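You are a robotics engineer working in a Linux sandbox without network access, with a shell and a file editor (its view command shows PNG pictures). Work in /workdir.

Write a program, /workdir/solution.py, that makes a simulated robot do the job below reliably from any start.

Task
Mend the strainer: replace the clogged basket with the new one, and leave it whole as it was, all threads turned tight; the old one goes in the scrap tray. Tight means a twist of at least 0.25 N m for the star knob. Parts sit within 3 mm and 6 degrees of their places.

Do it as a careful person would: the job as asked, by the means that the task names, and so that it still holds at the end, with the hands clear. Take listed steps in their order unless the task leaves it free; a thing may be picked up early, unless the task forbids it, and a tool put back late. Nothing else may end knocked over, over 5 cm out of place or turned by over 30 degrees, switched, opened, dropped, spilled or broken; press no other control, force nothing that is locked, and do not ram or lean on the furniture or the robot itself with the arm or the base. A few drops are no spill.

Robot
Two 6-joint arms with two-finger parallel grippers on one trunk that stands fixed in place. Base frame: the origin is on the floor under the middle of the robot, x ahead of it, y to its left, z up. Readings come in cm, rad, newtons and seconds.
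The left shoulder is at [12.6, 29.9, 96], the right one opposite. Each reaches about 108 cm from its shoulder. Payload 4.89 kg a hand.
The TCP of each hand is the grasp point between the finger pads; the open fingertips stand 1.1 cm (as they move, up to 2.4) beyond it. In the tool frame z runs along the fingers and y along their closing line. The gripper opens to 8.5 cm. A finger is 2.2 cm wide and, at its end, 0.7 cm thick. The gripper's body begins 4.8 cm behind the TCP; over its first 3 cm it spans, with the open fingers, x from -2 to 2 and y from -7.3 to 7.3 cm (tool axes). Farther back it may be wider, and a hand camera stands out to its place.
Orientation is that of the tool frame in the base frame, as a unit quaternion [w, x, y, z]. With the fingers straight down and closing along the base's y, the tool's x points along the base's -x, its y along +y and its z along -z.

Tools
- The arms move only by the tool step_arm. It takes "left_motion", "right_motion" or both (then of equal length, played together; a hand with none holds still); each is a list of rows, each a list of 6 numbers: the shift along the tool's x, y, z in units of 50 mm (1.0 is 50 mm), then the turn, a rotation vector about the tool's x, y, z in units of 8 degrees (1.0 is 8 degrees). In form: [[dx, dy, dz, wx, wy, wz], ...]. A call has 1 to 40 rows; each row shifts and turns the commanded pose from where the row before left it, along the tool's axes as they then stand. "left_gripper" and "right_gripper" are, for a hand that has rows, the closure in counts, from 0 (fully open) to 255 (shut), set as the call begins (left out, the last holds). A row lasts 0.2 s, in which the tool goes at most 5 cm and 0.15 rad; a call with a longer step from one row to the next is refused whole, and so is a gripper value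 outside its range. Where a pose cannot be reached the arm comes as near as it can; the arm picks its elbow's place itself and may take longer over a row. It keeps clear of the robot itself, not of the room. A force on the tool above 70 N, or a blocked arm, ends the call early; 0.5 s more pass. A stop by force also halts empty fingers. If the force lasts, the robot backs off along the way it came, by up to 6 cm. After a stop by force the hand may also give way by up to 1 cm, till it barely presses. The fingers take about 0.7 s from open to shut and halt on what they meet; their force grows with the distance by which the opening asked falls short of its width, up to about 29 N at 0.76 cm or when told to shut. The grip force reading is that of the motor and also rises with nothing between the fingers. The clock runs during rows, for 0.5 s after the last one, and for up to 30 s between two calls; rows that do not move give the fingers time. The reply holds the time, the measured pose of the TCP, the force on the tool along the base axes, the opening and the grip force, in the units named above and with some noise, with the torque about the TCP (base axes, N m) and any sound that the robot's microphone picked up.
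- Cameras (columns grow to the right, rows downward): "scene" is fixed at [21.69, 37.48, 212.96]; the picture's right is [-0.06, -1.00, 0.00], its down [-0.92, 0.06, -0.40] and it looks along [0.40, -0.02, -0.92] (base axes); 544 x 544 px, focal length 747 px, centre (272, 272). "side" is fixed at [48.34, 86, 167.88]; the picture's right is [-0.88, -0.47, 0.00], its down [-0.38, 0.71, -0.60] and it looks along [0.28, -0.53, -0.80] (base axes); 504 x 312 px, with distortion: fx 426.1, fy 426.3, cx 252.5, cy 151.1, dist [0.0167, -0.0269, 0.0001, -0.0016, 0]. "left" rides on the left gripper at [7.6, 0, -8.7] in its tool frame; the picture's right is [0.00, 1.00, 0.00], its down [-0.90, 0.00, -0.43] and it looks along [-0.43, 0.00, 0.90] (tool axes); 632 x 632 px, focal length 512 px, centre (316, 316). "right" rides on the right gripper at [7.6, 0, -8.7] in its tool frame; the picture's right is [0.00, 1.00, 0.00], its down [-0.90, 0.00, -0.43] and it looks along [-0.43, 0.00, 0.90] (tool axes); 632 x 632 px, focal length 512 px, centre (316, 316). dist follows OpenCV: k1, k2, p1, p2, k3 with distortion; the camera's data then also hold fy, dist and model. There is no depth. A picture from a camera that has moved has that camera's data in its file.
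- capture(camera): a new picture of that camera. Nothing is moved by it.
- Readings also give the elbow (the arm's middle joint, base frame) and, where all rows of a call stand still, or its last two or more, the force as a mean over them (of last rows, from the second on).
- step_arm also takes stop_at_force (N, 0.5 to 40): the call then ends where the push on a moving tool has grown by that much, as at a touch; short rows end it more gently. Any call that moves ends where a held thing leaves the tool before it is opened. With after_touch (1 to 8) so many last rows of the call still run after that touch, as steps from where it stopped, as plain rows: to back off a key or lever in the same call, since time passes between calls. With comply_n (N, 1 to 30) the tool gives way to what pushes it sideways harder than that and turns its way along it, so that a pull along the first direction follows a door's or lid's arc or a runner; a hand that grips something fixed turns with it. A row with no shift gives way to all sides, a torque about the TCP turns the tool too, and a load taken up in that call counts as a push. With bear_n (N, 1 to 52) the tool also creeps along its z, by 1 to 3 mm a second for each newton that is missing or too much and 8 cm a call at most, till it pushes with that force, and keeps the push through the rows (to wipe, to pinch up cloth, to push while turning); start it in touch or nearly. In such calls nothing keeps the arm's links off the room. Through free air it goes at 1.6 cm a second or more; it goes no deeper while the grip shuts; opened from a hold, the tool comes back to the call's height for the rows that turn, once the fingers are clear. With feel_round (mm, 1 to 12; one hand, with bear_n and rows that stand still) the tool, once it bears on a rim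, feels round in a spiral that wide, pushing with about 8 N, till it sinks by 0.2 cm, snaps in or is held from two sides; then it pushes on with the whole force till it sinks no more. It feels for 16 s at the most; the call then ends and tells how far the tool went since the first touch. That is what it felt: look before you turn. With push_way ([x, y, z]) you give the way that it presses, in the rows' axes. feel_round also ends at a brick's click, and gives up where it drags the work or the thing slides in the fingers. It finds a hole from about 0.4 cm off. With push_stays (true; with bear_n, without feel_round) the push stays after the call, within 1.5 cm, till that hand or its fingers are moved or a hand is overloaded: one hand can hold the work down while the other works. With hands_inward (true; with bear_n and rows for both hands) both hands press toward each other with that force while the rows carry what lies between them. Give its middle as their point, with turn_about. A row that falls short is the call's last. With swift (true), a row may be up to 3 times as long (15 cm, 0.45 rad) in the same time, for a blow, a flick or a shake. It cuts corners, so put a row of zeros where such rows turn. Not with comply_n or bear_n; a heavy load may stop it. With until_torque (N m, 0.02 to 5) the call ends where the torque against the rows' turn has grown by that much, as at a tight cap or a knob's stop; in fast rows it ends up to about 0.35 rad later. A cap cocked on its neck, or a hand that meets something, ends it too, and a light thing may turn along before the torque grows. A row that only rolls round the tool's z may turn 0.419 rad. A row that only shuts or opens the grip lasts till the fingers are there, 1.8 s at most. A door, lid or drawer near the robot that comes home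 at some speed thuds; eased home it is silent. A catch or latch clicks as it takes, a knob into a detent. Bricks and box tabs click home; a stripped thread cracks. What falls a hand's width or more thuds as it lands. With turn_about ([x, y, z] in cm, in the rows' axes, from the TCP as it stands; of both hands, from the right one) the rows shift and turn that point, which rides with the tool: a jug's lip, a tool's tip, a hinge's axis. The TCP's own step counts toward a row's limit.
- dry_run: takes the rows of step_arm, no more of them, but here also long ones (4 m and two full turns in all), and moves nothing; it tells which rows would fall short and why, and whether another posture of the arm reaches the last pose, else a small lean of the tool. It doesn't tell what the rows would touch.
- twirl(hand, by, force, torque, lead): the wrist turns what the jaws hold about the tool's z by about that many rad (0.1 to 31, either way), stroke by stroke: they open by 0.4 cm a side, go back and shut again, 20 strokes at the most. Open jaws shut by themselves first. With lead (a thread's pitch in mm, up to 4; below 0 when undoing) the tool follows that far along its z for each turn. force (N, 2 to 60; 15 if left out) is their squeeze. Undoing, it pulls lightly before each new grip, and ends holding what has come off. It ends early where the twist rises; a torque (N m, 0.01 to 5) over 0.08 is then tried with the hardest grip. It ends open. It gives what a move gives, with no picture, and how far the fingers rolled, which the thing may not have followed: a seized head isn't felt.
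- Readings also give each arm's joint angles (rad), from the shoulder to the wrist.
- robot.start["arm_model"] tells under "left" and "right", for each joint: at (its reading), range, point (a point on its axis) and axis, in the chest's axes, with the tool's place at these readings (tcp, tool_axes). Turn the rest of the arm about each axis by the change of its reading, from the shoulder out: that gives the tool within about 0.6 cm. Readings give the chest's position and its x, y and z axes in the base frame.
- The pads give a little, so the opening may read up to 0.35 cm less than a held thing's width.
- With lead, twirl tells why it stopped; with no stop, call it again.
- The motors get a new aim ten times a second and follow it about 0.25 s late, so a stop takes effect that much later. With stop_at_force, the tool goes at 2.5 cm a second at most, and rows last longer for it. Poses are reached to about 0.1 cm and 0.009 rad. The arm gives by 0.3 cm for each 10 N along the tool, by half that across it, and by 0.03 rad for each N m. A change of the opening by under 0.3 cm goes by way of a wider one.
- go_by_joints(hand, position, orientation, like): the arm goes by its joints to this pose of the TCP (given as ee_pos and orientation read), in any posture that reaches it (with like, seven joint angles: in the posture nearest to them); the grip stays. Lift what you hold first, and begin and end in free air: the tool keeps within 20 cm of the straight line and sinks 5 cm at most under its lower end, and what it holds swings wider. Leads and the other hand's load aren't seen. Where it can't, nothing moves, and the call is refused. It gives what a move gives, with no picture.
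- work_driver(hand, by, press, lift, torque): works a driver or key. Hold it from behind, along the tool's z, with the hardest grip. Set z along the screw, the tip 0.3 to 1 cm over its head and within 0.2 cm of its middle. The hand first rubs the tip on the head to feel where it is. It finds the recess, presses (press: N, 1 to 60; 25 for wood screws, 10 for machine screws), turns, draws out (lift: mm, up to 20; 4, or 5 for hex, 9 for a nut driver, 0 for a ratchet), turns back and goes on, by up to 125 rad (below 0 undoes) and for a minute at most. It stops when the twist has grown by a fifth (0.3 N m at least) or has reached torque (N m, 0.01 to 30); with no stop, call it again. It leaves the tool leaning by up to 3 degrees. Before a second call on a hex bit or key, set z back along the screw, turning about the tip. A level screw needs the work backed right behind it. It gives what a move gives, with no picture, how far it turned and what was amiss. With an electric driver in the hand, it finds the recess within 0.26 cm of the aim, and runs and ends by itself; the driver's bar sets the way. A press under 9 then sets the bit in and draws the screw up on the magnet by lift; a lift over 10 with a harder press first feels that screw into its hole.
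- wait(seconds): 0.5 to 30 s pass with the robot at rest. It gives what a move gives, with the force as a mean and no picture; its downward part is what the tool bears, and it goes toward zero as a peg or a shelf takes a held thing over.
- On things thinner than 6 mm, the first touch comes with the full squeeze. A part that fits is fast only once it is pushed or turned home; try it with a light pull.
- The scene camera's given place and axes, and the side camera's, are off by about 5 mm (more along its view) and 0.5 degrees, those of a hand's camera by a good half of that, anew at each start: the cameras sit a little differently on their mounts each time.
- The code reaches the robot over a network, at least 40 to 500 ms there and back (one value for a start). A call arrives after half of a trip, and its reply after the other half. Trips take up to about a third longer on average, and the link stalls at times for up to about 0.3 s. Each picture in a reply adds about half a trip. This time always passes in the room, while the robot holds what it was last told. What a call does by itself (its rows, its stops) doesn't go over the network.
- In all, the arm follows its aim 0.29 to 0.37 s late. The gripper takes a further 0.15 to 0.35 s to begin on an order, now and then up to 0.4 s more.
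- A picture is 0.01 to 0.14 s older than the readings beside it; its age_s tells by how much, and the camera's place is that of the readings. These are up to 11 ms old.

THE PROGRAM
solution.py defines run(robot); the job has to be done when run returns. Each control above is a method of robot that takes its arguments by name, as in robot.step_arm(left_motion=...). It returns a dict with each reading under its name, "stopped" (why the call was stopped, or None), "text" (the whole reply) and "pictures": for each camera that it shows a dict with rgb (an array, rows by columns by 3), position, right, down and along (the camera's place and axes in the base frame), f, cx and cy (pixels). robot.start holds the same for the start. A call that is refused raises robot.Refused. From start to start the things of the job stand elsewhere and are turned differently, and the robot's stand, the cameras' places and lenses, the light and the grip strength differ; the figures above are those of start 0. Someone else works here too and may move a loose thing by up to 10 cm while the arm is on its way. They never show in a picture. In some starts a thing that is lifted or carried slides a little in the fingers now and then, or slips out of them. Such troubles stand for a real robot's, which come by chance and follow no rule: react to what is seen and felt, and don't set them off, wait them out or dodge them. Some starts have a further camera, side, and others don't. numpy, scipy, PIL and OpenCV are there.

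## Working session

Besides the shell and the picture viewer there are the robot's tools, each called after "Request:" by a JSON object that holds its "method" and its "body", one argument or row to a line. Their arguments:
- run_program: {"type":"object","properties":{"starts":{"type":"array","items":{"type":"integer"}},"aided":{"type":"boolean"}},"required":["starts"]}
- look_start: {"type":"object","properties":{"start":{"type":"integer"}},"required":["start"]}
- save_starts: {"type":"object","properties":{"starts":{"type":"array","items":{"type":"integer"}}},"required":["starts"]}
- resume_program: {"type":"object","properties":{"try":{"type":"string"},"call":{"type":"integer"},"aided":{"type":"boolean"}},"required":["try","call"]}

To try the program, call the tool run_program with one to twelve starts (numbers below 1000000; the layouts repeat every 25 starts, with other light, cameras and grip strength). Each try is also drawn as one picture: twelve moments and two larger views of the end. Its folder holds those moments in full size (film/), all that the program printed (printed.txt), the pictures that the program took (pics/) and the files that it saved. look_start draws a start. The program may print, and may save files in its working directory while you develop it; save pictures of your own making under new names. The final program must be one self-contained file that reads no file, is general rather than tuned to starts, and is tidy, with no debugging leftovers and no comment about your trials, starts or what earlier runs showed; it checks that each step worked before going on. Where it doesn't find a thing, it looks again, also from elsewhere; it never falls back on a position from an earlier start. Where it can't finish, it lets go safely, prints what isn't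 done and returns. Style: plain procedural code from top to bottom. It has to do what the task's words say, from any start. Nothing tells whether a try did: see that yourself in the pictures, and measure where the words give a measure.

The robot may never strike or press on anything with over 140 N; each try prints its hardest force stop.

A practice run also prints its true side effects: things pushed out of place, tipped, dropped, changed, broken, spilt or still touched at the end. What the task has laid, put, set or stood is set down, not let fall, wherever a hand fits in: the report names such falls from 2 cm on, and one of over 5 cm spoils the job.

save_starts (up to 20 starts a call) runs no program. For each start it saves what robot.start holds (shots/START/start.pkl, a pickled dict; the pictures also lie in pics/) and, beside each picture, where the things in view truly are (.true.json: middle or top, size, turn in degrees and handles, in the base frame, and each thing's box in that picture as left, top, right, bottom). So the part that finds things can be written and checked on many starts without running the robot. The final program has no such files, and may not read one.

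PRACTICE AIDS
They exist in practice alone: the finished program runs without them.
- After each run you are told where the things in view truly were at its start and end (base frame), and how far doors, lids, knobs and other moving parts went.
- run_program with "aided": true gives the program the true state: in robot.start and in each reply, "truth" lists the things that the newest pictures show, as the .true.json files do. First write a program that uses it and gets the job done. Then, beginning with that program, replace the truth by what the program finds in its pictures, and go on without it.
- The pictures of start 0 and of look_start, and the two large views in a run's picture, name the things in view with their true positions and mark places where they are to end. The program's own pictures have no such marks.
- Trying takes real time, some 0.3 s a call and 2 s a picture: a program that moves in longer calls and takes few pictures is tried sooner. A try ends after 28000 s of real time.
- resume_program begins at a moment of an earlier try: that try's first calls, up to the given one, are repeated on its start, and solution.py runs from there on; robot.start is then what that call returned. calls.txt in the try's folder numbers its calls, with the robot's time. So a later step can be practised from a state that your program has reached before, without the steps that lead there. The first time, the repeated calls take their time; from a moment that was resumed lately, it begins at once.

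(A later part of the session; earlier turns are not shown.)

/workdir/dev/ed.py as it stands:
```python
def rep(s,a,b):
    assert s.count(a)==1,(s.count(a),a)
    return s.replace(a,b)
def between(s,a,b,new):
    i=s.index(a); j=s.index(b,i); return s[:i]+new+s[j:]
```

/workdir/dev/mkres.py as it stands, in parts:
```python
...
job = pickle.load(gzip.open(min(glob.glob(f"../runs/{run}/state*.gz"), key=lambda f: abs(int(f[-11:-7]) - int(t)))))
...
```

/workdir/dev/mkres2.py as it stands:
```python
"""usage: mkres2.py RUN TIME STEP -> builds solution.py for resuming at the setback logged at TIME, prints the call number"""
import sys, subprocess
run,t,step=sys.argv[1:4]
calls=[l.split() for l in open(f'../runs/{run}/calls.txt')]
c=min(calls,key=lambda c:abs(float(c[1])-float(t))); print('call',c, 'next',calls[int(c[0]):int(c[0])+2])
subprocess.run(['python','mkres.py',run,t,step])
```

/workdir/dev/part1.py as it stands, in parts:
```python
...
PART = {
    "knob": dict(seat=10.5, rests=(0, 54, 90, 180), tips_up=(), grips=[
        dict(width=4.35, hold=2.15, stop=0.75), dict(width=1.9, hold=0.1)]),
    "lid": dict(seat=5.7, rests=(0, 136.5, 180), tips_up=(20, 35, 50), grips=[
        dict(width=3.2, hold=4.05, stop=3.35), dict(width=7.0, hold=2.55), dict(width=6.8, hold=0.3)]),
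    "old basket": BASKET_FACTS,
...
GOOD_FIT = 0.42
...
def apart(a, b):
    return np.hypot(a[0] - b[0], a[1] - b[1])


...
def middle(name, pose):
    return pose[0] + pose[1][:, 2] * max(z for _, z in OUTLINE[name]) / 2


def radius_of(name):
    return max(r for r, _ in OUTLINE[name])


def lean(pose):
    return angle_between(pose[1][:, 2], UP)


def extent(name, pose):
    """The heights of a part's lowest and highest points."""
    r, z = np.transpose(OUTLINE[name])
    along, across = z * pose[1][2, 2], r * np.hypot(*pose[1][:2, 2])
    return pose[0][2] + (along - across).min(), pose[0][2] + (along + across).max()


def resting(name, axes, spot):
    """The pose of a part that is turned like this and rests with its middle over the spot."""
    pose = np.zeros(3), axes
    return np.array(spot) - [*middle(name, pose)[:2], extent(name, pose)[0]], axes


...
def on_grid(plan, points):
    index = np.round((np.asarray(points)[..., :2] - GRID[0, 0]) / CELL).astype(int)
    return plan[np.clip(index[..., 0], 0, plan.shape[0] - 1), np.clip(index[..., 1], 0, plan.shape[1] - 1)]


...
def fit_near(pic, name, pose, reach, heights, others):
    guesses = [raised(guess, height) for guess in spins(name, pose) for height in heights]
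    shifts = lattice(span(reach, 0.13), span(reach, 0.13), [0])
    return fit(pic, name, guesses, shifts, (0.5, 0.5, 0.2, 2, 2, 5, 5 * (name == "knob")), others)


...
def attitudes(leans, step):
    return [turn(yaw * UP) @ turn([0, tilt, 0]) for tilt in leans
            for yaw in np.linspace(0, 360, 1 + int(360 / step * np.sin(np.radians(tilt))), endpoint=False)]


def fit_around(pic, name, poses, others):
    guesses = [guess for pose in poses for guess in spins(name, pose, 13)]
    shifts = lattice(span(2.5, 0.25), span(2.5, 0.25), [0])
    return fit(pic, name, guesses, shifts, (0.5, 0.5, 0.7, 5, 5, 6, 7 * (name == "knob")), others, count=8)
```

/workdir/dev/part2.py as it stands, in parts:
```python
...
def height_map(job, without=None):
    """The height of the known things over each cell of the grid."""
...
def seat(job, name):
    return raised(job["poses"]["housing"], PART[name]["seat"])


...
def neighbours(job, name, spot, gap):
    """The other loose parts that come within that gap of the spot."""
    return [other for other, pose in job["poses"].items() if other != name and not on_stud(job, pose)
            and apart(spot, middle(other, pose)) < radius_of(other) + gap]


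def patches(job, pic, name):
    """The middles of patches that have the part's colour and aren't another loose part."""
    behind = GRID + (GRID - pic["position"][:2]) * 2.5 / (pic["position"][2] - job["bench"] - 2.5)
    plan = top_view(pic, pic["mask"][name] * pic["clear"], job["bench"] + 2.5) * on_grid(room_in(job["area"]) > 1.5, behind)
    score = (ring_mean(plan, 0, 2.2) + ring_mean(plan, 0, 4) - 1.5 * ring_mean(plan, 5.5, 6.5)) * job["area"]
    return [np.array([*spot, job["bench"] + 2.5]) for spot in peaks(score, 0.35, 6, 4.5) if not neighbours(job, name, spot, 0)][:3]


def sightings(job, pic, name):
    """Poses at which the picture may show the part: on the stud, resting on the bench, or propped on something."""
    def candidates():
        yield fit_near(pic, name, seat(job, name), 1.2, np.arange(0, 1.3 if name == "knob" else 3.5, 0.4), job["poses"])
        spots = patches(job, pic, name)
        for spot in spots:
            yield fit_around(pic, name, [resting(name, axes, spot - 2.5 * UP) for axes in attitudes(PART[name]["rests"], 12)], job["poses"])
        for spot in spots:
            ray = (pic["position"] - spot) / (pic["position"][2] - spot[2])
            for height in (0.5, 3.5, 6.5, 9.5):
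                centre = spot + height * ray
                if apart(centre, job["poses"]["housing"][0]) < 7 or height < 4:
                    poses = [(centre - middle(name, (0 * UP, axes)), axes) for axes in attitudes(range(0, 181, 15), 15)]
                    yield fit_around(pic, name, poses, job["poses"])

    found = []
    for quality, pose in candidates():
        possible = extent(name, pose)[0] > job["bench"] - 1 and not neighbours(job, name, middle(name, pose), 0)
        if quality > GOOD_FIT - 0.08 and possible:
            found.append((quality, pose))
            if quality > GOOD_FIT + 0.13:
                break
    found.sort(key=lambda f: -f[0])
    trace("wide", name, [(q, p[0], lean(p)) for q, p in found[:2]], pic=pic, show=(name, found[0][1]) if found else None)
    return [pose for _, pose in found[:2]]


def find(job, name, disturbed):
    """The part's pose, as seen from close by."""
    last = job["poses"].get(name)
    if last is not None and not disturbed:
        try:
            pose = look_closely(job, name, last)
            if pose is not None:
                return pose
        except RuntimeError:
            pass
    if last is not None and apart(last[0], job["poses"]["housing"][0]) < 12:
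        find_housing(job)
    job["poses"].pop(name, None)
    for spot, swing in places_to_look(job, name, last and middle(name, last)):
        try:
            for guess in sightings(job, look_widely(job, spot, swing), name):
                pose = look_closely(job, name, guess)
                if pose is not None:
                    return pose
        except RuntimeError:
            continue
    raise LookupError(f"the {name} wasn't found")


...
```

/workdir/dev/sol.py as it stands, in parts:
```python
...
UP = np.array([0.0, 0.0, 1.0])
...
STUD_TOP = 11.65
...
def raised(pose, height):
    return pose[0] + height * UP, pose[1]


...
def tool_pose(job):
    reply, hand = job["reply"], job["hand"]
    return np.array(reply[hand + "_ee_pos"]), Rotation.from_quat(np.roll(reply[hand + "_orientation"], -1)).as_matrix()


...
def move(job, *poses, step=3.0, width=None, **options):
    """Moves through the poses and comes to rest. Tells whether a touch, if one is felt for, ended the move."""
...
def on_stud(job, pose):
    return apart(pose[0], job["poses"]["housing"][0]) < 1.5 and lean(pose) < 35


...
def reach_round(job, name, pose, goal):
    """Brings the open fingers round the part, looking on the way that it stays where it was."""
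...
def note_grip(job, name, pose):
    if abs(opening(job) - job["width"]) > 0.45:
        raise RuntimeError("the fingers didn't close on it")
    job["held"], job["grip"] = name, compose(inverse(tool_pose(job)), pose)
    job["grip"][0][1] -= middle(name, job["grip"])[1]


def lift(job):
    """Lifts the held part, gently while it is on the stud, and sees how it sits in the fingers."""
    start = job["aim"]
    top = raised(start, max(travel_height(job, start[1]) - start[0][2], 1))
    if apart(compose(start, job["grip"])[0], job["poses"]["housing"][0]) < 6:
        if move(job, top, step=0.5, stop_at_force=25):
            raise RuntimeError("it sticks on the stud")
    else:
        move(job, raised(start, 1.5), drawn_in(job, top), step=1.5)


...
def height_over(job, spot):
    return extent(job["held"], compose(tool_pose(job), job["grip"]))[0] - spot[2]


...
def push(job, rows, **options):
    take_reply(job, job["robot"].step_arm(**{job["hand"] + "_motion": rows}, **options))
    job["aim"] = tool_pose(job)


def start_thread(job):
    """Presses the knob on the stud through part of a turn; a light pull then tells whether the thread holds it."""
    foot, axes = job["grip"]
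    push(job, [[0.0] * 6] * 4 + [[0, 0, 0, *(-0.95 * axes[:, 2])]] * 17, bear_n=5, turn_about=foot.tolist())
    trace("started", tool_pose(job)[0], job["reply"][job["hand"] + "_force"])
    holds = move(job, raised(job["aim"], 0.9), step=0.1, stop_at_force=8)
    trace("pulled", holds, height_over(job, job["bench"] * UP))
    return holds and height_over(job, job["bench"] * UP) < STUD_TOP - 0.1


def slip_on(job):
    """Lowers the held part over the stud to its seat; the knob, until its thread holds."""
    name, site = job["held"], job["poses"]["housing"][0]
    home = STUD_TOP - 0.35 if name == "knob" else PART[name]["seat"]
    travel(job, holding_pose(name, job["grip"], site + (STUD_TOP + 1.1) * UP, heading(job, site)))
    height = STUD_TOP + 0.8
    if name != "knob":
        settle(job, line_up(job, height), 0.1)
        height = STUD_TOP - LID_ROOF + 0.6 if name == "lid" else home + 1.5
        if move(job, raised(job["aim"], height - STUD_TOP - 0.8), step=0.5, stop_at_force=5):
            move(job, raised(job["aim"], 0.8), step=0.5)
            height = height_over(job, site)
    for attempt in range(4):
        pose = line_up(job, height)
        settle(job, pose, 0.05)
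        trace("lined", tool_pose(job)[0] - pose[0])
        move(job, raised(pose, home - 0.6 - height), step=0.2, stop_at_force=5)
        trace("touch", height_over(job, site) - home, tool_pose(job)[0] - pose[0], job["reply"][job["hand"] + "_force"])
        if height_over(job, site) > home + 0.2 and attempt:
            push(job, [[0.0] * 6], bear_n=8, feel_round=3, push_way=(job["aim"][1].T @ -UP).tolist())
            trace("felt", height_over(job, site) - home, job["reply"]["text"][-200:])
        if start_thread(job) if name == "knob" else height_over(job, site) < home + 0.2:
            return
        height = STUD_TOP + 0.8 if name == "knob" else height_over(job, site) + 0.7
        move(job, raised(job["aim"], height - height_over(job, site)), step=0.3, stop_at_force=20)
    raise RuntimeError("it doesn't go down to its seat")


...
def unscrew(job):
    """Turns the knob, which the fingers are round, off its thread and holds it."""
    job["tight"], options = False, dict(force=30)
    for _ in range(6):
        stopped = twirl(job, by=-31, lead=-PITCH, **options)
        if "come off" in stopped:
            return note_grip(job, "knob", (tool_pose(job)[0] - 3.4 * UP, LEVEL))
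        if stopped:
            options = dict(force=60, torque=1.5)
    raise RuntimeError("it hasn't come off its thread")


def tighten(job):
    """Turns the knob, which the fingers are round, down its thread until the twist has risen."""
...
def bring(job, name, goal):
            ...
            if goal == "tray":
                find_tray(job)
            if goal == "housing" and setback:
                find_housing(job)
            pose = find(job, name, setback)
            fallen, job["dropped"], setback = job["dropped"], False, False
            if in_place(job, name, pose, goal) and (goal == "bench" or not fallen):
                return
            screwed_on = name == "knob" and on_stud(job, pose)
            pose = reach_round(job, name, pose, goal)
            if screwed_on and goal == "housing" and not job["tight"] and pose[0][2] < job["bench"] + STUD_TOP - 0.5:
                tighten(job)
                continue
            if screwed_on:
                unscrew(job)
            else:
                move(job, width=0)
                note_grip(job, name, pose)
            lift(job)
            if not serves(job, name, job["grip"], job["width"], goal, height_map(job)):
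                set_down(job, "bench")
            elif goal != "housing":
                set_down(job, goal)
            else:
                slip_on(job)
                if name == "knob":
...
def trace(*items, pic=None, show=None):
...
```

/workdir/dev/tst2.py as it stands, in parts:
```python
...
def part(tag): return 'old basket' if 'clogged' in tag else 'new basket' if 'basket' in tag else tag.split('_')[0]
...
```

```bash
cd /workdir/dev; cat part1.py part2.py trace.py > sol.py; cat sol.py dropper.py > ../solution.py; python -c "import ast;ast.parse(open('../solution.py').read())"; tail -32 dropper.py
```

```text
        return r

    def step_arm(s, **kw):
        job = TRACE["job"]
        key = job["hand"] + "_motion"
        rows = kw[key]
        name = job["held"]
        if name:
            s.last = name
        step = TRACE.get("step")
        if not name:
            s.count = 0
        elif step in s.plan and "bear_n" not in kw:
            left = s.plan[step] - s.count
            s.count += len(rows) + 2
            if left < len(rows):
                del s.plan[step]
                cut = max(left, 1)
                r = s.robot.step_arm(**dict(kw, **{key: rows[:cut]}))
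                if r["stopped"]:
                    return r
                r = s.robot.step_arm(**{key: rows[cut:cut + 3] or [[0.0] * 6], job["hand"] + "_gripper": 0})
                r["stopped"] = "DROPPED ON PURPOSE: the held thing left the tool"
                return r
        return s.robot.step_arm(**kw)


plain_run = run


def run(robot):
    plain_run(Dropper(robot))
```

Request:
{"method": "run_program", "body": {
  "starts": [4100,4102,4104,4106,4109,4111,4112,4114,4117,4118,4120,4123],
  "aided": true
}}

```text
start 4100: the program ran to its end; ended at 851 s after 261 calls; force stops 0; side effects: none; picture: runs/026_start4100/film.png
truly, at the start (base frame, cm): strainer housing middle [75.2, 34.2, 79.8], turned -122.0 degrees; basket middle [74.8, 9.6, 77.4], turned -27.0 degrees; strainer lid middle [75.2, 34.2, 82.1], turned -122.0 degrees; star knob middle [75.2, 34.2, 86.0], turned -122.0 degrees; scrap top [84.8, 58.3, 74.4], turned -111.0 degrees; scrap tray middle [84.8, 58.3, 76.0], turned -111.0 degrees
truly, at the end (base frame, cm): strainer housing middle [75.2, 34.2, 79.8], turned -122.0 degrees; basket middle [75.2, 34.3, 78.7], turned -7.0 degrees; strainer lid middle [75.3, 34.2, 82.1], turned -116.0 degrees; star knob middle [75.2, 34.2, 86.0], turned -179.0 degrees; clogged basket middle [84.9, 58.1, 77.8], turned -104.0 degrees; scrap top [84.8, 58.3, 74.4], turned -111.0 degrees
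The knob: it slipped out of the fingers; trying again.
The lid: it has moved; trying again.
The knob: it slipped out of the fingers; trying again.
The strainer is mended.

start 4102: the program ran to its end; ended at 751 s after 200 calls; force stops 0; side effects: none; picture: runs/026_start4102/film.png
truly, at the start (base frame, cm): strainer housing middle [84.5, 28.4, 79.8], turned -38.0 degrees; basket middle [90.9, -0.7, 77.4], turned -161.0 degrees; strainer lid middle [84.5, 28.4, 82.1], turned -38.0 degrees; star knob middle [84.5, 28.4, 86.0], turned -38.0 degrees; scrap top [87.5, 52.2, 74.4], turned -72.0 degrees
truly, at the end (base frame, cm): strainer housing middle [84.5, 28.3, 79.8], turned -38.0 degrees; basket middle [84.6, 28.3, 78.7], turned -143.0 degrees; strainer lid middle [84.6, 28.3, 82.1], turned 5.0 degrees; star knob middle [84.5, 28.3, 86.0], turned -77.0 degrees; clogged basket middle [87.6, 52.3, 77.8], turned -15.0 degrees; scrap top [87.5, 52.2, 74.4], turned -72.0 degrees
The old basket: it slipped out of the fingers; trying again.
The lid: it has moved; trying again.
The lid: it slipped out of the fingers; trying again.
The strainer is mended.

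start 4104: the program ran to its end; ended at 771 s after 196 calls; force stops 0; side effects: none; picture: runs/026_start4104/film.png
truly, at the start (base frame, cm): strainer housing middle [80.5, 21.0, 79.8], turned -125.0 degrees; basket middle [86.3, -7.0, 77.4], turned 164.0 degrees; strainer lid middle [80.5, 21.0, 82.1], turned -125.0 degrees; star knob middle [80.5, 21.0, 86.0], turned -125.0 degrees; scrap top [96.7, 50.1, 74.4], turned -59.0 degrees
truly, at the end (base frame, cm): strainer housing middle [80.5, 21.0, 79.8], turned -125.0 degrees; basket middle [80.4, 21.0, 78.7], turned 176.0 degrees; strainer lid middle [80.4, 21.0, 82.1], turned -130.0 degrees; star knob middle [80.5, 21.0, 86.0], turned -154.0 degrees; clogged basket middle [96.7, 50.1, 77.8], turned -106.0 degrees; scrap top [96.7, 50.1, 74.4], turned -59.0 degrees
The new basket: it slipped out of the fingers; trying again.
The lid: it slipped out of the fingers; trying again.
The strainer is mended.

start 4106: the program ran to its end; ended at 896 s after 231 calls; force stops 0; side effects: none; picture: runs/026_start4106/film.png
truly, at the start (base frame, cm): strainer housing middle [89.7, 31.7, 79.8], turned -39.0 degrees; basket middle [82.9, -3.9, 77.4], turned -130.0 degrees; strainer lid middle [89.7, 31.7, 82.1], turned -39.0 degrees; star knob middle [89.7, 31.7, 86.0], turned -39.0 degrees; scrap top [91.2, 52.4, 74.4], turned -78.0 degrees
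truly, at the end (base frame, cm): strainer housing middle [89.7, 31.7, 79.8], turned -39.0 degrees; basket middle [89.8, 31.7, 78.7], turned -27.0 degrees; strainer lid middle [89.7, 31.8, 82.1], turned -38.0 degrees; star knob middle [89.7, 31.7, 86.0], turned 85.0 degrees; clogged basket middle [91.3, 52.6, 77.8], turned -24.0 degrees; scrap top [91.2, 52.4, 74.4], turned -78.0 degrees
The knob: it slipped out of the fingers; trying again.
The new basket: it slipped out of the fingers; trying again.
The strainer is mended.

start 4109: the program ran to its end; ended at 835 s after 238 calls; force stops 0; side effects: none; picture: runs/026_start4109/film.png
truly, at the start (base frame, cm): strainer housing middle [80.1, -31.0, 79.8], turned -157.0 degrees; basket middle [63.4, -36.1, 77.4], turned -106.0 degrees; strainer lid middle [80.1, -31.0, 82.1], turned -157.0 degrees; star knob middle [80.1, -31.0, 86.0], turned -157.0 degrees; scrap top [94.3, -14.4, 74.4], turned -169.0 degrees; leaflet middle [91.2, -57.5, 87.3], turned -121.0 degrees
truly, at the end (base frame, cm): strainer housing middle [80.1, -31.3, 79.8], turned -116.0 degrees; basket middle [80.2, -31.2, 78.7], turned -65.0 degrees; strainer lid middle [80.2, -31.2, 82.1], turned -117.0 degrees; star knob middle [80.1, -31.3, 86.0], turned -177.0 degrees; clogged basket middle [94.2, -14.4, 77.8], turned -145.0 degrees; scrap top [94.3, -14.4, 74.4], turned -169.0 degrees
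The knob: it slipped out of the fingers; trying again.
The knob: it slipped out of the fingers; trying again.
The knob: the housing isn't to be seen below it; trying again.
The strainer is mended.

start 4111: the program ran to its end; ended at 753 s after 176 calls; force stops 0; side effects: none; picture: runs/026_start4111/film.png
truly, at the start (base frame, cm): strainer housing middle [90.1, 21.2, 79.8], turned -131.0 degrees; basket middle [80.4, 0.7, 77.4], turned 168.0 degrees; strainer lid middle [90.1, 21.2, 82.1], turned -131.0 degrees; star knob middle [90.1, 21.2, 86.0], turned -131.0 degrees; scrap top [78.1, 44.4, 74.4], turned -65.0 degrees; scrap tray middle [78.1, 44.4, 76.0], turned -65.0 degrees
truly, at the end (base frame, cm): strainer housing middle [90.1, 21.2, 79.8], turned -131.0 degrees; basket middle [90.2, 21.1, 78.7], turned -177.0 degrees; strainer lid middle [90.1, 21.3, 82.1], turned -125.0 degrees; star knob middle [90.1, 21.2, 86.0], turned -165.0 degrees; clogged basket middle [78.2, 44.5, 77.8], turned -107.0 degrees; scrap top [78.1, 44.4, 74.4], turned -65.0 degrees
The lid: it slipped out of the fingers; trying again.
The old basket: it slipped out of the fingers; trying again.
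The strainer is mended.

start 4112: the program ran to its end; ended at 770 s after 195 calls; force stops 0; side effects: none; picture: runs/026_start4112/film.png
truly, at the start (base frame, cm): strainer housing middle [84.8, -22.1, 79.8], turned -129.0 degrees; basket middle [69.1, -27.9, 77.4], turned 59.0 degrees; strainer lid middle [84.8, -22.1, 82.1], turned -129.0 degrees; star knob middle [84.8, -22.1, 86.0], turned -129.0 degrees; scrap top [98.3, -4.9, 74.4], turned -114.0 degrees; leaflet middle [96.3, -51.5, 87.3], turned -145.0 degrees
truly, at the end (base frame, cm): strainer housing middle [84.8, -22.1, 79.8], turned -129.0 degrees; basket middle [84.8, -22.0, 78.7], turned 63.0 degrees; strainer lid middle [84.8, -22.1, 82.1], turned 165.0 degrees; star knob middle [84.8, -22.1, 86.0], turned -163.0 degrees; clogged basket middle [98.3, -4.9, 77.8], turned -119.0 degrees; scrap top [98.3, -4.9, 74.4], turned -114.0 degrees
The old basket: it slipped out of the fingers; trying again.
The lid: it slipped out of the fingers; trying again.
The strainer is mended.

start 4114: the program ran to its end; ended at 742 s after 184 calls; force stops 0; side effects: none; picture: runs/026_start4114/film.png
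truly, at the start (base frame, cm): strainer housing middle [81.8, 31.5, 79.8], turned -73.0 degrees; basket middle [77.3, 4.7, 77.4], turned 178.0 degrees; strainer lid middle [81.8, 31.5, 82.1], turned -73.0 degrees; star knob middle [81.8, 31.5, 86.0], turned -73.0 degrees; scrap top [76.7, 62.4, 74.4], turned -81.0 degrees; scrap tray middle [76.7, 62.4, 76.0], turned -81.0 degrees
truly, at the end (base frame, cm): strainer housing middle [81.8, 31.5, 79.8], turned -73.0 degrees; basket middle [81.8, 31.6, 78.7], turned -162.0 degrees; strainer lid middle [81.8, 31.6, 82.1], turned -72.0 degrees; star knob middle [81.8, 31.5, 86.0], turned -80.0 degrees; clogged basket middle [76.7, 62.3, 77.8], turned -49.0 degrees; scrap top [76.7, 62.4, 74.4], turned -81.0 degrees
The knob: it slipped out of the fingers; trying again.
The old basket: it slipped out of the fingers; trying again.
The strainer is mended.

start 4117: the program ran to its end; ended at 785 s after 223 calls; force stops 0; side effects: none; picture: runs/026_start4117/film.png
truly, at the start (base frame, cm): strainer housing middle [91.7, 31.2, 79.8], turned -130.0 degrees; basket middle [76.2, 5.2, 77.4], turned -121.0 degrees; strainer lid middle [91.7, 31.2, 82.1], turned -130.0 degrees; star knob middle [91.7, 31.2, 86.0], turned -130.0 degrees; scrap top [89.3, 55.1, 74.4], turned -78.0 degrees
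truly, at the end (base frame, cm): strainer housing middle [91.7, 31.2, 79.8], turned -130.0 degrees; basket middle [91.7, 31.2, 78.7], turned -101.0 degrees; strainer lid middle [91.8, 31.1, 82.1], turned -127.0 degrees; star knob middle [91.7, 31.2, 86.0], turned -103.0 degrees; clogged basket middle [89.5, 55.1, 77.8], turned -113.0 degrees; scrap top [89.3, 55.1, 74.4], turned -78.0 degrees
The knob: it slipped out of the fingers; trying again.
The lid: it slipped out of the fingers; trying again.
The strainer is mended.

start 4118: the program ran to its end; ended at 802 s after 217 calls; force stops 0; side effects: none; picture: runs/026_start4118/film.png
truly, at the start (base frame, cm): strainer housing middle [92.5, 29.1, 79.8], turned -117.0 degrees; basket middle [85.4, 7.6, 77.4], turned -28.0 degrees; strainer lid middle [92.5, 29.1, 82.1], turned -117.0 degrees; star knob middle [92.5, 29.1, 86.0], turned -117.0 degrees; scrap top [80.7, 52.0, 74.4], turned -95.0 degrees; scrap tray middle [80.7, 52.0, 76.0], turned -95.0 degrees
truly, at the end (base frame, cm): strainer housing middle [92.6, 29.1, 79.8], turned -117.0 degrees; basket middle [92.5, 29.1, 78.7], turned -14.0 degrees; strainer lid middle [92.6, 29.1, 82.1], turned -93.0 degrees; star knob middle [92.6, 29.1, 86.0], turned -157.0 degrees; clogged basket middle [79.4, 54.3, 77.1], turned -155.0 degrees; scrap top [80.7, 52.0, 74.4], turned -95.0 degrees
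The knob: it slipped out of the fingers; trying again.
The lid: it slipped out of the fingers; trying again.
The old basket: it slipped out of the fingers; trying again.
The old basket: it has moved; trying again.
The lid: it slipped out of the fingers; trying again.
The strainer is mended.

start 4120: the program ran to its end; ended at 765 s after 198 calls; force stops 0; side effects: none; picture: runs/026_start4120/film.png
truly, at the start (base frame, cm): strainer housing middle [89.7, 23.8, 79.8], turned -139.0 degrees; basket middle [90.1, -3.8, 77.4], turned 27.0 degrees; strainer lid middle [89.7, 23.8, 82.1], turned -139.0 degrees; star knob middle [89.7, 23.8, 86.0], turned -139.0 degrees; scrap top [86.8, 54.5, 74.4], turned -62.0 degrees
truly, at the end (base frame, cm): strainer housing middle [89.7, 23.8, 79.8], turned -139.0 degrees; basket middle [89.7, 23.7, 78.7], turned 44.0 degrees; strainer lid middle [89.8, 23.8, 82.1], turned 177.0 degrees; star knob middle [89.7, 23.8, 86.0], turned -173.0 degrees; clogged basket middle [86.6, 58.1, 77.1], turned -163.0 degrees; scrap top [86.8, 54.5, 74.4], turned -62.0 degrees
The old basket: it slipped out of the fingers; trying again.
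The lid: it slipped out of the fingers; trying again.
The strainer is mended.

start 4123: the program ran to its end; ended at 742 s after 196 calls; force stops 0; side effects: none; picture: runs/026_start4123/film.png
truly, at the start (base frame, cm): strainer housing middle [90.5, 22.6, 79.8], turned -58.0 degrees; basket middle [71.3, 15.1, 77.4], turned -110.0 degrees; strainer lid middle [90.5, 22.6, 82.1], turned -58.0 degrees; star knob middle [90.5, 22.6, 86.0], turned -58.0 degrees; scrap top [75.3, 47.5, 74.4], turned -104.0 degrees; scrap tray middle [75.3, 47.5, 76.0], turned -104.0 degrees
truly, at the end (base frame, cm): strainer housing middle [90.5, 22.6, 79.8], turned -58.0 degrees; basket middle [90.5, 22.5, 78.7], turned 34.0 degrees; strainer lid middle [90.5, 22.6, 82.1], turned -63.0 degrees; star knob middle [90.5, 22.6, 86.0], turned -85.0 degrees; clogged basket middle [75.4, 47.4, 77.8], turned -39.0 degrees; scrap top [75.3, 47.5, 74.4], turned -104.0 degrees
The lid: it slipped out of the fingers; trying again.
The new basket: it slipped out of the fingers; trying again.
The strainer is mended.
```

```bash
cd /workdir/dev; cp sol.py ../solution.py; awk '/== knob housing/{f=1} f' ../runs/026_start4109/trace.txt | cut -c1-150; grep -h " short " ../runs/026*/trace.txt | head
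```

```text
  510 == knob housing
  514 near knob 0.75 [73.99 -49.01 74.05] 0.30 #39
  514 grasp knob [73.98 -49.00 77.18] tilt 0.00 width 4.35 6.35
  517 near knob 0.71 [73.98 -48.99 74.05] 0.06 #40
  520 near knob 0.74 [73.97 -48.99 74.04] 0.02 #41
  531 slip knob [80.15 -31.13 89.86] 8.49 DROPPED ON PURPOSE: the held thing left the tool
  531 !! it slipped out of the fingers
  538       TRUE knob (80.10 -31.00 86.70) tilt 0
  538 housing 0.75 [0.04 -0.00 0.00]
  540 housing 0.75 [-0.02 0.01 0.00]
  541 wide knob ((0.74 [80.15 -31.09 85.31] 0.39)) #42
  543 near knob 0.67 [80.13 -31.12 85.35] 0.71 #43
  543 housing 0.68 [-0.01 -0.04 0.00]
  543 grasp knob [80.10 -31.12 88.49] tilt 0.00 width 4.35 6.35
  545 near knob 0.66 [80.08 -31.10 85.33] 0.45 #44
  545 housing 0.77 [-0.03 0.01 0.00]
  549 near knob 0.74 [80.10 -31.09 85.33] 0.06 #45
  549 housing 0.74 [0.03 0.03 0.00]
  567 twirl [80.16 -31.05 88.49] it turns too hard, or the strokes slip, at about 1.25 N m (strokes: 2 stopped: it turns too hard, or the strokes slip
  578 twirl [80.01 -31.10 88.96] it has come off its thread and is still held (strokes: 2 stopped: it has come off its thread and is still held)
  585       TRUE knob (79.80 -31.00 88.50) tilt 0
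  585 held knob 0.72 [79.79 -31.12 87.02] 0.36 [0.31 -0.08 3.09] #46
  585 housing 0.17 [0.26 -0.08 0.00]
  585 !! the housing isn't to be seen below it
  587 set knob [74.00 -49.00 74.04] rest 0 tilt 0.07
  591       TRUE knob (74.10 -48.90 84.50) tilt 0
  591 held knob 0.67 [74.02 -49.01 83.02] 0.34 [0.28 -0.07 3.09] #47
  598 down -0.02
  605       TRUE knob (74.00 -48.90 75.40) tilt 0
  605 housing 0.24 [0.36 -0.24 0.00]
  605 housing 0.75 [0.05 -0.22 0.00]
  611 wide knob ((0.69 [74.02 -49.03 74.04] 1.12)) #48
  614 near knob 0.76 [73.95 -49.05 74.06] 0.61 #49
  614 grasp knob [73.94 -49.03 77.21] tilt 0.00 width 4.35 6.35
  620 near knob 0.73 [73.92 -49.02 74.06] 0.31 #50
  624 near knob 0.72 [73.91 -49.04 74.03] 0.04 #51
  635       TRUE knob (80.10 -31.20 88.30) tilt 0
  635 held knob 0.67 [80.05 -31.29 86.84] 0.30 [-0.06 -0.07 3.25] #52
  635 housing 0.73 [-0.03 -0.01 0.00]
  638 lined [-0.01 -0.03 -0.08]
  640 touch -0.02 [-0.01 -0.00 -1.16] (0.90 -0.30 0.30)
  645 started [80.22 -31.21 88.51] (-1.00 3.50 3.70)
  648 pulled True 11.21
  712 twirl [80.18 -31.26 88.33] None (fingers rolled: 16.057 strokes: 6)
  712       TRUE knob (80.20 -31.30 86.40) tilt 0
  712 near knob 0.72 [80.19 -31.29 85.01] 0.27 #53
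  712 housing 0.66 [0.02 -0.02 0.00]
  781 twirl [80.16 -31.27 87.98] None (fingers rolled: 15.708 strokes: 6)
  781 near knob 0.70 [80.23 -31.29 84.71] 0.25 #54
  781 housing 0.69 [0.01 -0.01 0.00]
  820 twirl [80.15 -31.26 87.82] the twist at the wrist rose to the torque asked for (strokes: 4 stopped: the twist at the wrist rose to the torque as
  824 near knob 0.69 [80.11 -31.34 84.62] 0.41 #55
  824 housing 0.75 [-0.03 -0.01 0.00]
  824 == old basket tray
  829 near old basket 0.70 [94.28 -14.51 74.43] 0.91 #56
```

```bash
cd /workdir/dev; grep -A12 "slip knob" ../runs/026_start41{00,06,09,14,17,18}/trace.txt | grep "slip\|wide\|twirl" | cut -c18-150; python - <<'E'
from ed import *
s=open('part2.py').read()
s=between(s,'def start_thread(job):','def slip_on','''def thread_holds(job):
    """Whether the held knob stays on the stud under a light pull."""
    if height_over(job, job["bench"] * UP) < STUD_TOP - 0.7:
        return True
    resists = move(job, raised(job["aim"], 0.9), step=0.1, stop_at_force=8)
    trace("pulled", resists, height_over(job, job["bench"] * UP))
    return resists and height_over(job, job["bench"] * UP) < STUD_TOP - 0.1


def start_thread(job):
    """Presses the knob on the stud through part of a turn, and tells whether the thread has taken it."""
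    foot, axes = job["grip"]
    push(job, [[0.0] * 6] * 4 + [[0, 0, 0, *(-0.95 * axes[:, 2])]] * 17, bear_n=5, turn_about=foot.tolist())
    trace("started", tool_pose(job)[0], job["reply"][job["hand"] + "_force"])
    return thread_holds(job)


''')
s=rep(s,'''    job["tight"], options = False, dict(force=30)
''','''    job["held"], job["tight"], options = None, False, dict(force=30)
''')
s=between(s,'''            screwed_on = name''','''            lift(job)
            if not serves''','''            pose = reach_round(job, name, pose, goal)
            move(job, width=0)
            note_grip(job, name, pose)
            if name == "knob" and on_stud(job, pose) and thread_holds(job):
                if goal == "housing" and not job["tight"]:
                    tighten(job)
                    continue
                unscrew(job)
''')
open('part2.py','w').write(s)
E
cat part1.py part2.py trace.py > sol.py; python mkres2.py 026_start4109 531 5
```

```text
4100/trace.txt:  247 slip knob [73.62 30.08 90.28] 8.52 DROPPED ON PURPOSE: the held thing left the tool
4100/trace.txt-  247 !! it slipped out of the fingers
4100/trace.txt-  259 wide knob ((0.69 [74.67 17.65 74.58] 52.26)) #4
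4100/trace.txt:  503 slip knob [69.62 17.77 90.21] 8.55 DROPPED ON PURPOSE: the held thing left the tool
4100/trace.txt-  503 !! it slipped out of the fingers
4100/trace.txt-  513 wide knob ((0.68 [62.73 12.06 76.85] 178.38)) #39
4106/trace.txt:  266 slip knob [78.28 19.62 90.25] 8.51 DROPPED ON PURPOSE: the held thing left the tool
4106/trace.txt-  266 !! it slipped out of the fingers
4106/trace.txt-  274 wide knob ((0.70 [83.98 26.65 74.80] 52.93)) #4
4109/trace.txt:  248 slip knob [77.29 -39.25 90.30] 8.49 DROPPED ON PURPOSE: the held thing left the tool
4109/trace.txt-  248 !! it slipped out of the fingers
4109/trace.txt-  258 wide knob ((0.59 [111.60 -40.48 75.63] 82.20)) #4
4109/trace.txt-  275 wide knob () #6
4109/trace.txt-  277 wide knob () #7
4109/trace.txt-  281 wide knob ((0.43 [78.50 -38.13 77.36] 105.46) (0.39 [78.09 -32.11 84.33] 120.92)) #8
4109/trace.txt-  309 wide knob ((0.69 [77.46 -38.03 74.61] 52.55)) #11
4109/trace.txt:  531 slip knob [80.15 -31.13 89.86] 8.49 DROPPED ON PURPOSE: the held thing left the tool
4109/trace.txt-  531 !! it slipped out of the fingers
4109/trace.txt-  541 wide knob ((0.74 [80.15 -31.09 85.31] 0.39)) #42
4114/trace.txt:  260 slip knob [68.65 18.70 90.15] 8.53 DROPPED ON PURPOSE: the held thing left the tool
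4114/trace.txt-  260 !! it slipped out of the fingers
4114/trace.txt-  268 wide knob ((0.76 [69.98 19.79 74.05] 0.94)) #4
4117/trace.txt:  249 slip knob [86.96 32.85 90.35] 8.52 DROPPED ON PURPOSE: the held thing left the tool
4117/trace.txt-  249 !! it slipped out of the fingers
4117/trace.txt-  261 wide knob ((0.77 [74.33 35.94 76.96] 179.55)) #4
4118/trace.txt:  263 slip knob [75.66 32.15 79.29] 0.02 stopped in row 8 (left hand): the force on the tool changed by as much as was
4118/trace.txt-  263 !! it slipped out of the fingers
4118/trace.txt-  273 wide knob ((0.75 [74.39 32.11 74.07] 0.52)) #5
call ['171', '531.4', 's', 'step_arm'] next [['172', '533.5', 's', 'wait'], ['173', '534.4', 's', 'step_arm']]
```

Request:
{"method": "resume_program", "body": {
  "try": "026_start4109",
  "call": 171,
  "aided": true
}}

```text
start 4109: the program ran to its end; ended at 766 s after 43 calls; force stops 0; side effects: none; picture: runs/027_start4109/film.png
truly, at the start (base frame, cm): strainer housing middle [80.1, -31.0, 79.8], turned -157.0 degrees; basket middle [63.4, -36.1, 77.4], turned -106.0 degrees; strainer lid middle [80.1, -31.0, 82.1], turned -157.0 degrees; star knob middle [80.1, -31.0, 86.0], turned -157.0 degrees; scrap top [94.3, -14.4, 74.4], turned -169.0 degrees; leaflet middle [91.2, -57.5, 87.3], turned -121.0 degrees
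truly, at the end (base frame, cm): strainer housing middle [80.1, -31.0, 79.8], turned -157.0 degrees; basket middle [80.1, -31.0, 78.7], turned -100.0 degrees; strainer lid middle [80.1, -31.0, 82.1], turned -156.0 degrees; star knob middle [80.1, -31.0, 86.0], turned -37.0 degrees; clogged basket middle [94.2, -14.4, 77.8], turned -145.0 degrees; scrap top [94.3, -14.4, 74.4], turned -169.0 degrees
The strainer is mended.
```

```bash
cd /workdir/dev; grep -v " housing 0" ../runs/027_start4109/trace.txt | cut -c1-140;  cp sol.py ../solution.py; for r in 4106 4109; do grep -v " housing 0" ../runs/026_start$r/trace.txt | awk '/slip knob/{f=1} /== lid bench/{exit} f' | cut -c1-120; done
```

```text
  537 == knob housing
  538 near knob 0.61 [79.96 -31.12 85.70] 0.28 #1
  538 grasp knob [79.96 -31.11 88.83] tilt 0.00 width 4.35 6.35
  540 near knob 0.67 [80.09 -31.10 85.34] 0.27 #2
  544 near knob 0.74 [80.08 -31.10 85.33] 0.02 #3
  554 pulled False 12.11
  557 held knob 0.69 [80.08 -31.05 86.65] 0.08 [-0.06 -0.07 3.21] #4
  566 lined [0.02 -0.05 0.00]
  568 touch -0.03 [-0.04 0.01 -1.18] (0.60 0.90 -0.40)
  573 started [80.21 -30.94 88.47] (-1.70 3.10 6.10)
  576 pulled True 11.22
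  643 twirl [80.10 -31.03 88.22] None (fingers rolled: 16.057 strokes: 6)
  643 near knob 0.70 [80.18 -31.06 85.01] 0.18 #5
  711 twirl [80.14 -31.01 88.05] None (fingers rolled: 15.708 strokes: 6)
  711 near knob 0.73 [80.13 -31.06 84.68] 0.27 #6
  751 twirl [80.09 -31.01 87.79] the twist at the wrist rose to the torque asked for (strokes: 4 stopped: the twist at the wrist rose to the
  754 near knob 0.70 [80.03 -31.11 84.65] 0.34 #7
  754 == old basket tray
  760 near old basket 0.70 [94.14 -14.53 74.65] 1.16 #8
  266 slip knob [78.28 19.62 90.25] 8.51 DROPPED ON PURPOSE: the held thing left the tool
  266 !! it slipped out of the fingers
  274       TRUE knob (82.90 27.00 75.60) tilt 52
  274 wide knob ((0.70 [83.98 26.65 74.80] 52.93)) #4
  279 near knob 0.72 [83.97 26.65 74.77] 52.59 #5
  279 grasp knob [80.95 27.73 77.34] tilt 50.00 width 4.35 6.35
  285 near knob 0.79 [83.90 26.65 74.75] 52.79 #6
  289 near knob 0.76 [83.85 26.66 74.73] 52.78 #7
  300 set knob [78.25 19.75 74.01] rest 0 tilt 2.83
  304       TRUE knob (78.40 19.70 84.30) tilt 1
  304 held knob 0.71 [78.31 19.75 82.83] 0.18 [-0.28 0.03 4.19] #8
  312 down 0.00
  318       TRUE knob (78.30 19.80 75.40) tilt 0
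  318 near knob 0.77 [78.24 19.83 74.03] 0.09 #9
  248 slip knob [77.29 -39.25 90.30] 8.49 DROPPED ON PURPOSE: the held thing left the tool
  248 !! it slipped out of the fingers
  256       TRUE knob (78.00 -39.10 75.60) tilt 52
  258 wide knob ((0.59 [111.60 -40.48 75.63] 82.20)) #4
  265 near knob 0.10 [108.17 -43.74 75.59] 81.93 #5
  275 wide knob () #6
  277 wide knob () #7
  281 wide knob ((0.43 [78.50 -38.13 77.36] 105.46) (0.39 [78.09 -32.11 84.33] 120.92)) #8
  298 near knob 0.35 [78.67 -38.10 76.56] 105.57 #9
  301 near knob 0.30 [78.70 -31.71 83.49] 121.30 #10
  309 wide knob ((0.69 [77.46 -38.03 74.61] 52.55)) #11
  315 near knob 0.64 [77.47 -38.14 74.64] 52.29 #12
  315 grasp knob [78.61 -40.21 77.10] tilt 30.00 width 4.35 6.35
  320 near knob 0.69 [77.45 -38.12 74.72] 52.12 #13
  324 near knob 0.68 [77.44 -38.13 74.76] 52.21 #14
  331 set knob [74.00 -49.00 74.04] rest 0 tilt 22.21
  335       TRUE knob (73.90 -49.00 84.60) tilt 1
  335 held knob 0.72 [73.92 -49.06 83.14] 0.63 [0.86 -0.09 3.48] #15
  342 down -0.05
  349       TRUE knob (74.00 -48.90 75.40) tilt 0
  349 near knob 0.75 [74.00 -48.99 74.04] 0.25 #16
```

```bash
cd /workdir/dev; python - <<'E'
from ed import *
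s=open('part2.py').read()
s=between(s,'def sightings(job','def find(job','''def possible(job, name, pose):
    """Whether the part can lie like this, without being sunk into the bench, the housing or another part."""
    centre = middle(name, pose)
    if extent(name, pose)[0] < job["bench"] - 1 or neighbours(job, name, centre, 0):
        return False
    over_housing = apart(centre, job["poses"]["housing"][0]) < radius_of("housing")
    return on_stud(job, pose) or not over_housing or centre[2] > on_grid(height_map(job, name), centre)


def candidates(job, pic, name):
    """Fits of the part to the picture: on the stud, resting on the bench, or propped on something."""
    poses = job["poses"]
    yield fit_near(pic, name, seat(job, name), 1.2, np.arange(0, 1.3 if name == "knob" else 3.5, 0.4), poses)
    spots = patches(job, pic, name)
    for spot in spots:
        guesses = [resting(name, axes, spot - 2.5 * UP) for axes in attitudes(PART[name]["rests"], 12)]
        yield fit_around(pic, name, guesses, poses)
    for spot in spots:
        ray = (pic["position"] - spot) / (pic["position"][2] - spot[2])
        for height in (0.5, 3.5, 6.5, 9.5):
            centre = spot + height * ray
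            if apart(centre, poses["housing"][0]) < 7 or height < 4:
                guesses = [(centre - middle(name, (0 * UP, axes)), axes) for axes in attitudes(range(0, 181, 15), 15)]
                yield fit_around(pic, name, guesses, poses)


def sightings(job, pic, name):
    """The two likeliest poses at which the picture may show the part."""
    found = []
    for quality, pose in candidates(job, pic, name):
        if quality > GOOD_FIT - 0.08 and possible(job, name, pose):
            found.append((quality, pose))
            if quality > GOOD_FIT + 0.13:
                break
    found.sort(key=lambda f: -f[0])
    trace("wide", name, [(q, p[0], lean(p)) for q, p in found[:2]], pic=pic, show=(name, found[0][1]) if found else None)
    return [pose for _, pose in found[:2]]


''')
open('part2.py','w').write(s)
E
cat part1.py part2.py | grep -v "trace(" | awk 'length>120{print NR": "length": "$0}' | cut -c1-175
```

```text
164: 121:             curves += [(origin + p @ axes.T, t @ axes.T) for p, t in shape_edges("pipe", (eye - origin) @ axes, spacing)]
173: 121:     return SECTIONS[name][np.clip(height * 50 + 5.5, 0, 649).astype(int), np.minimum(radius * 50 + 0.5, 249).astype(int)]
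221: 129:     for half, across, along in ((1.2, (-0.1, 1.0), (-4.2, 0.1)), (1.2, (0.3, 1.6), (-4.2, -1.5)), (2, (0.2, 3.2), (-7.5, -3.9))):
306: 125:     keep = np.arange(len(world)) if pic["clear"] is None else np.flatnonzero(sample(pic["clear"], project(pic, world)) > 0.5)
308: 121:     for other, (p, R) in [(name, pose)] + [(n, q) for n, q in others.items() if n != name and apart(q[0], pose[0]) < 13]:
375: 122:             slopes = np.column_stack([100 * (errors(x + 0.01 * spread * (np.arange(len(x)) == i)) - error) for i in free])
483: 129:     body = np.vstack([ring(z * UP, 5.2, 2)[0] for z in (-9, -11, -13, -16, -19)] + [lattice((6.5, 10), (-3, 0, 3), (-11, -7.3))])
638: 122:     red = np.all([hull(largest(ndimage.binary_closing(ndimage.binary_opening(view), iterations=2))) for view in views], 0)
692: 136:     return [np.array([*(spot + PART[name]["grips"][0]["hold"] * on_grid(slant, spot)), job["bench"]]) for spot in peaks(score, 0.15, 4)]
717: 127:     guesses = [(np.array([*spot, job["bench"] + height]), turn(yaw * UP)) for yaw in range(0, 180, 6) for height in span(2, 2)]
719: 135:     quality, pose = fit(pic, "housing", guesses, lattice(span(4.5, 0.3), span(4.5, 0.3), [0]), (1, 1, 1.5, 0, 0, 0, 4), cover, count=6)
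734: 130:     quality, pose, mount = refine(pics, "housing", pose, (1, 1, 1, 0, 0, 0, 3) + (0.4,) * 3 + (0.5,) * 3, job["poses"], seen=seen)
769: 125:         spots = [tray[0] for tray, _ in filter(None, [tray_in(job, pic)])] if name == "tray" else stray_spots(job, pic, name)
806: 124:         job["poses"].update({name: compose(new, compose(inverse(old), job["poses"][name])) for name in inside}, housing=new)
855: 124:     plan = top_view(pic, pic["mask"][name] * pic["clear"], job["bench"] + 2.5) * on_grid(room_in(job["area"]) > 1.5, behind)
857: 131:     return [np.array([*spot, job["bench"] + 2.5]) for spot in peaks(score, 0.35, 6, 4.5) if not neighbours(job, name, spot, 0)][:3]
952: 121:     return name == "knob" or (in_reach(job, lifted) and in_reach(job, pose) and clearance(job, pose, width, heights) > 0)
1005: 127:                 aside = min(clearance(job, (grasp[0] + shift, axes), 8.5, heights) for shift in lattice((-1, 1), (-1, 1), [0]))
1081: 121:             for swing in (0, 30, -30, 60, -60, 90, -90, 130, -130) if abs(rest) < 54 else (90, -90, 60, -60, 30, -30, 0):
```

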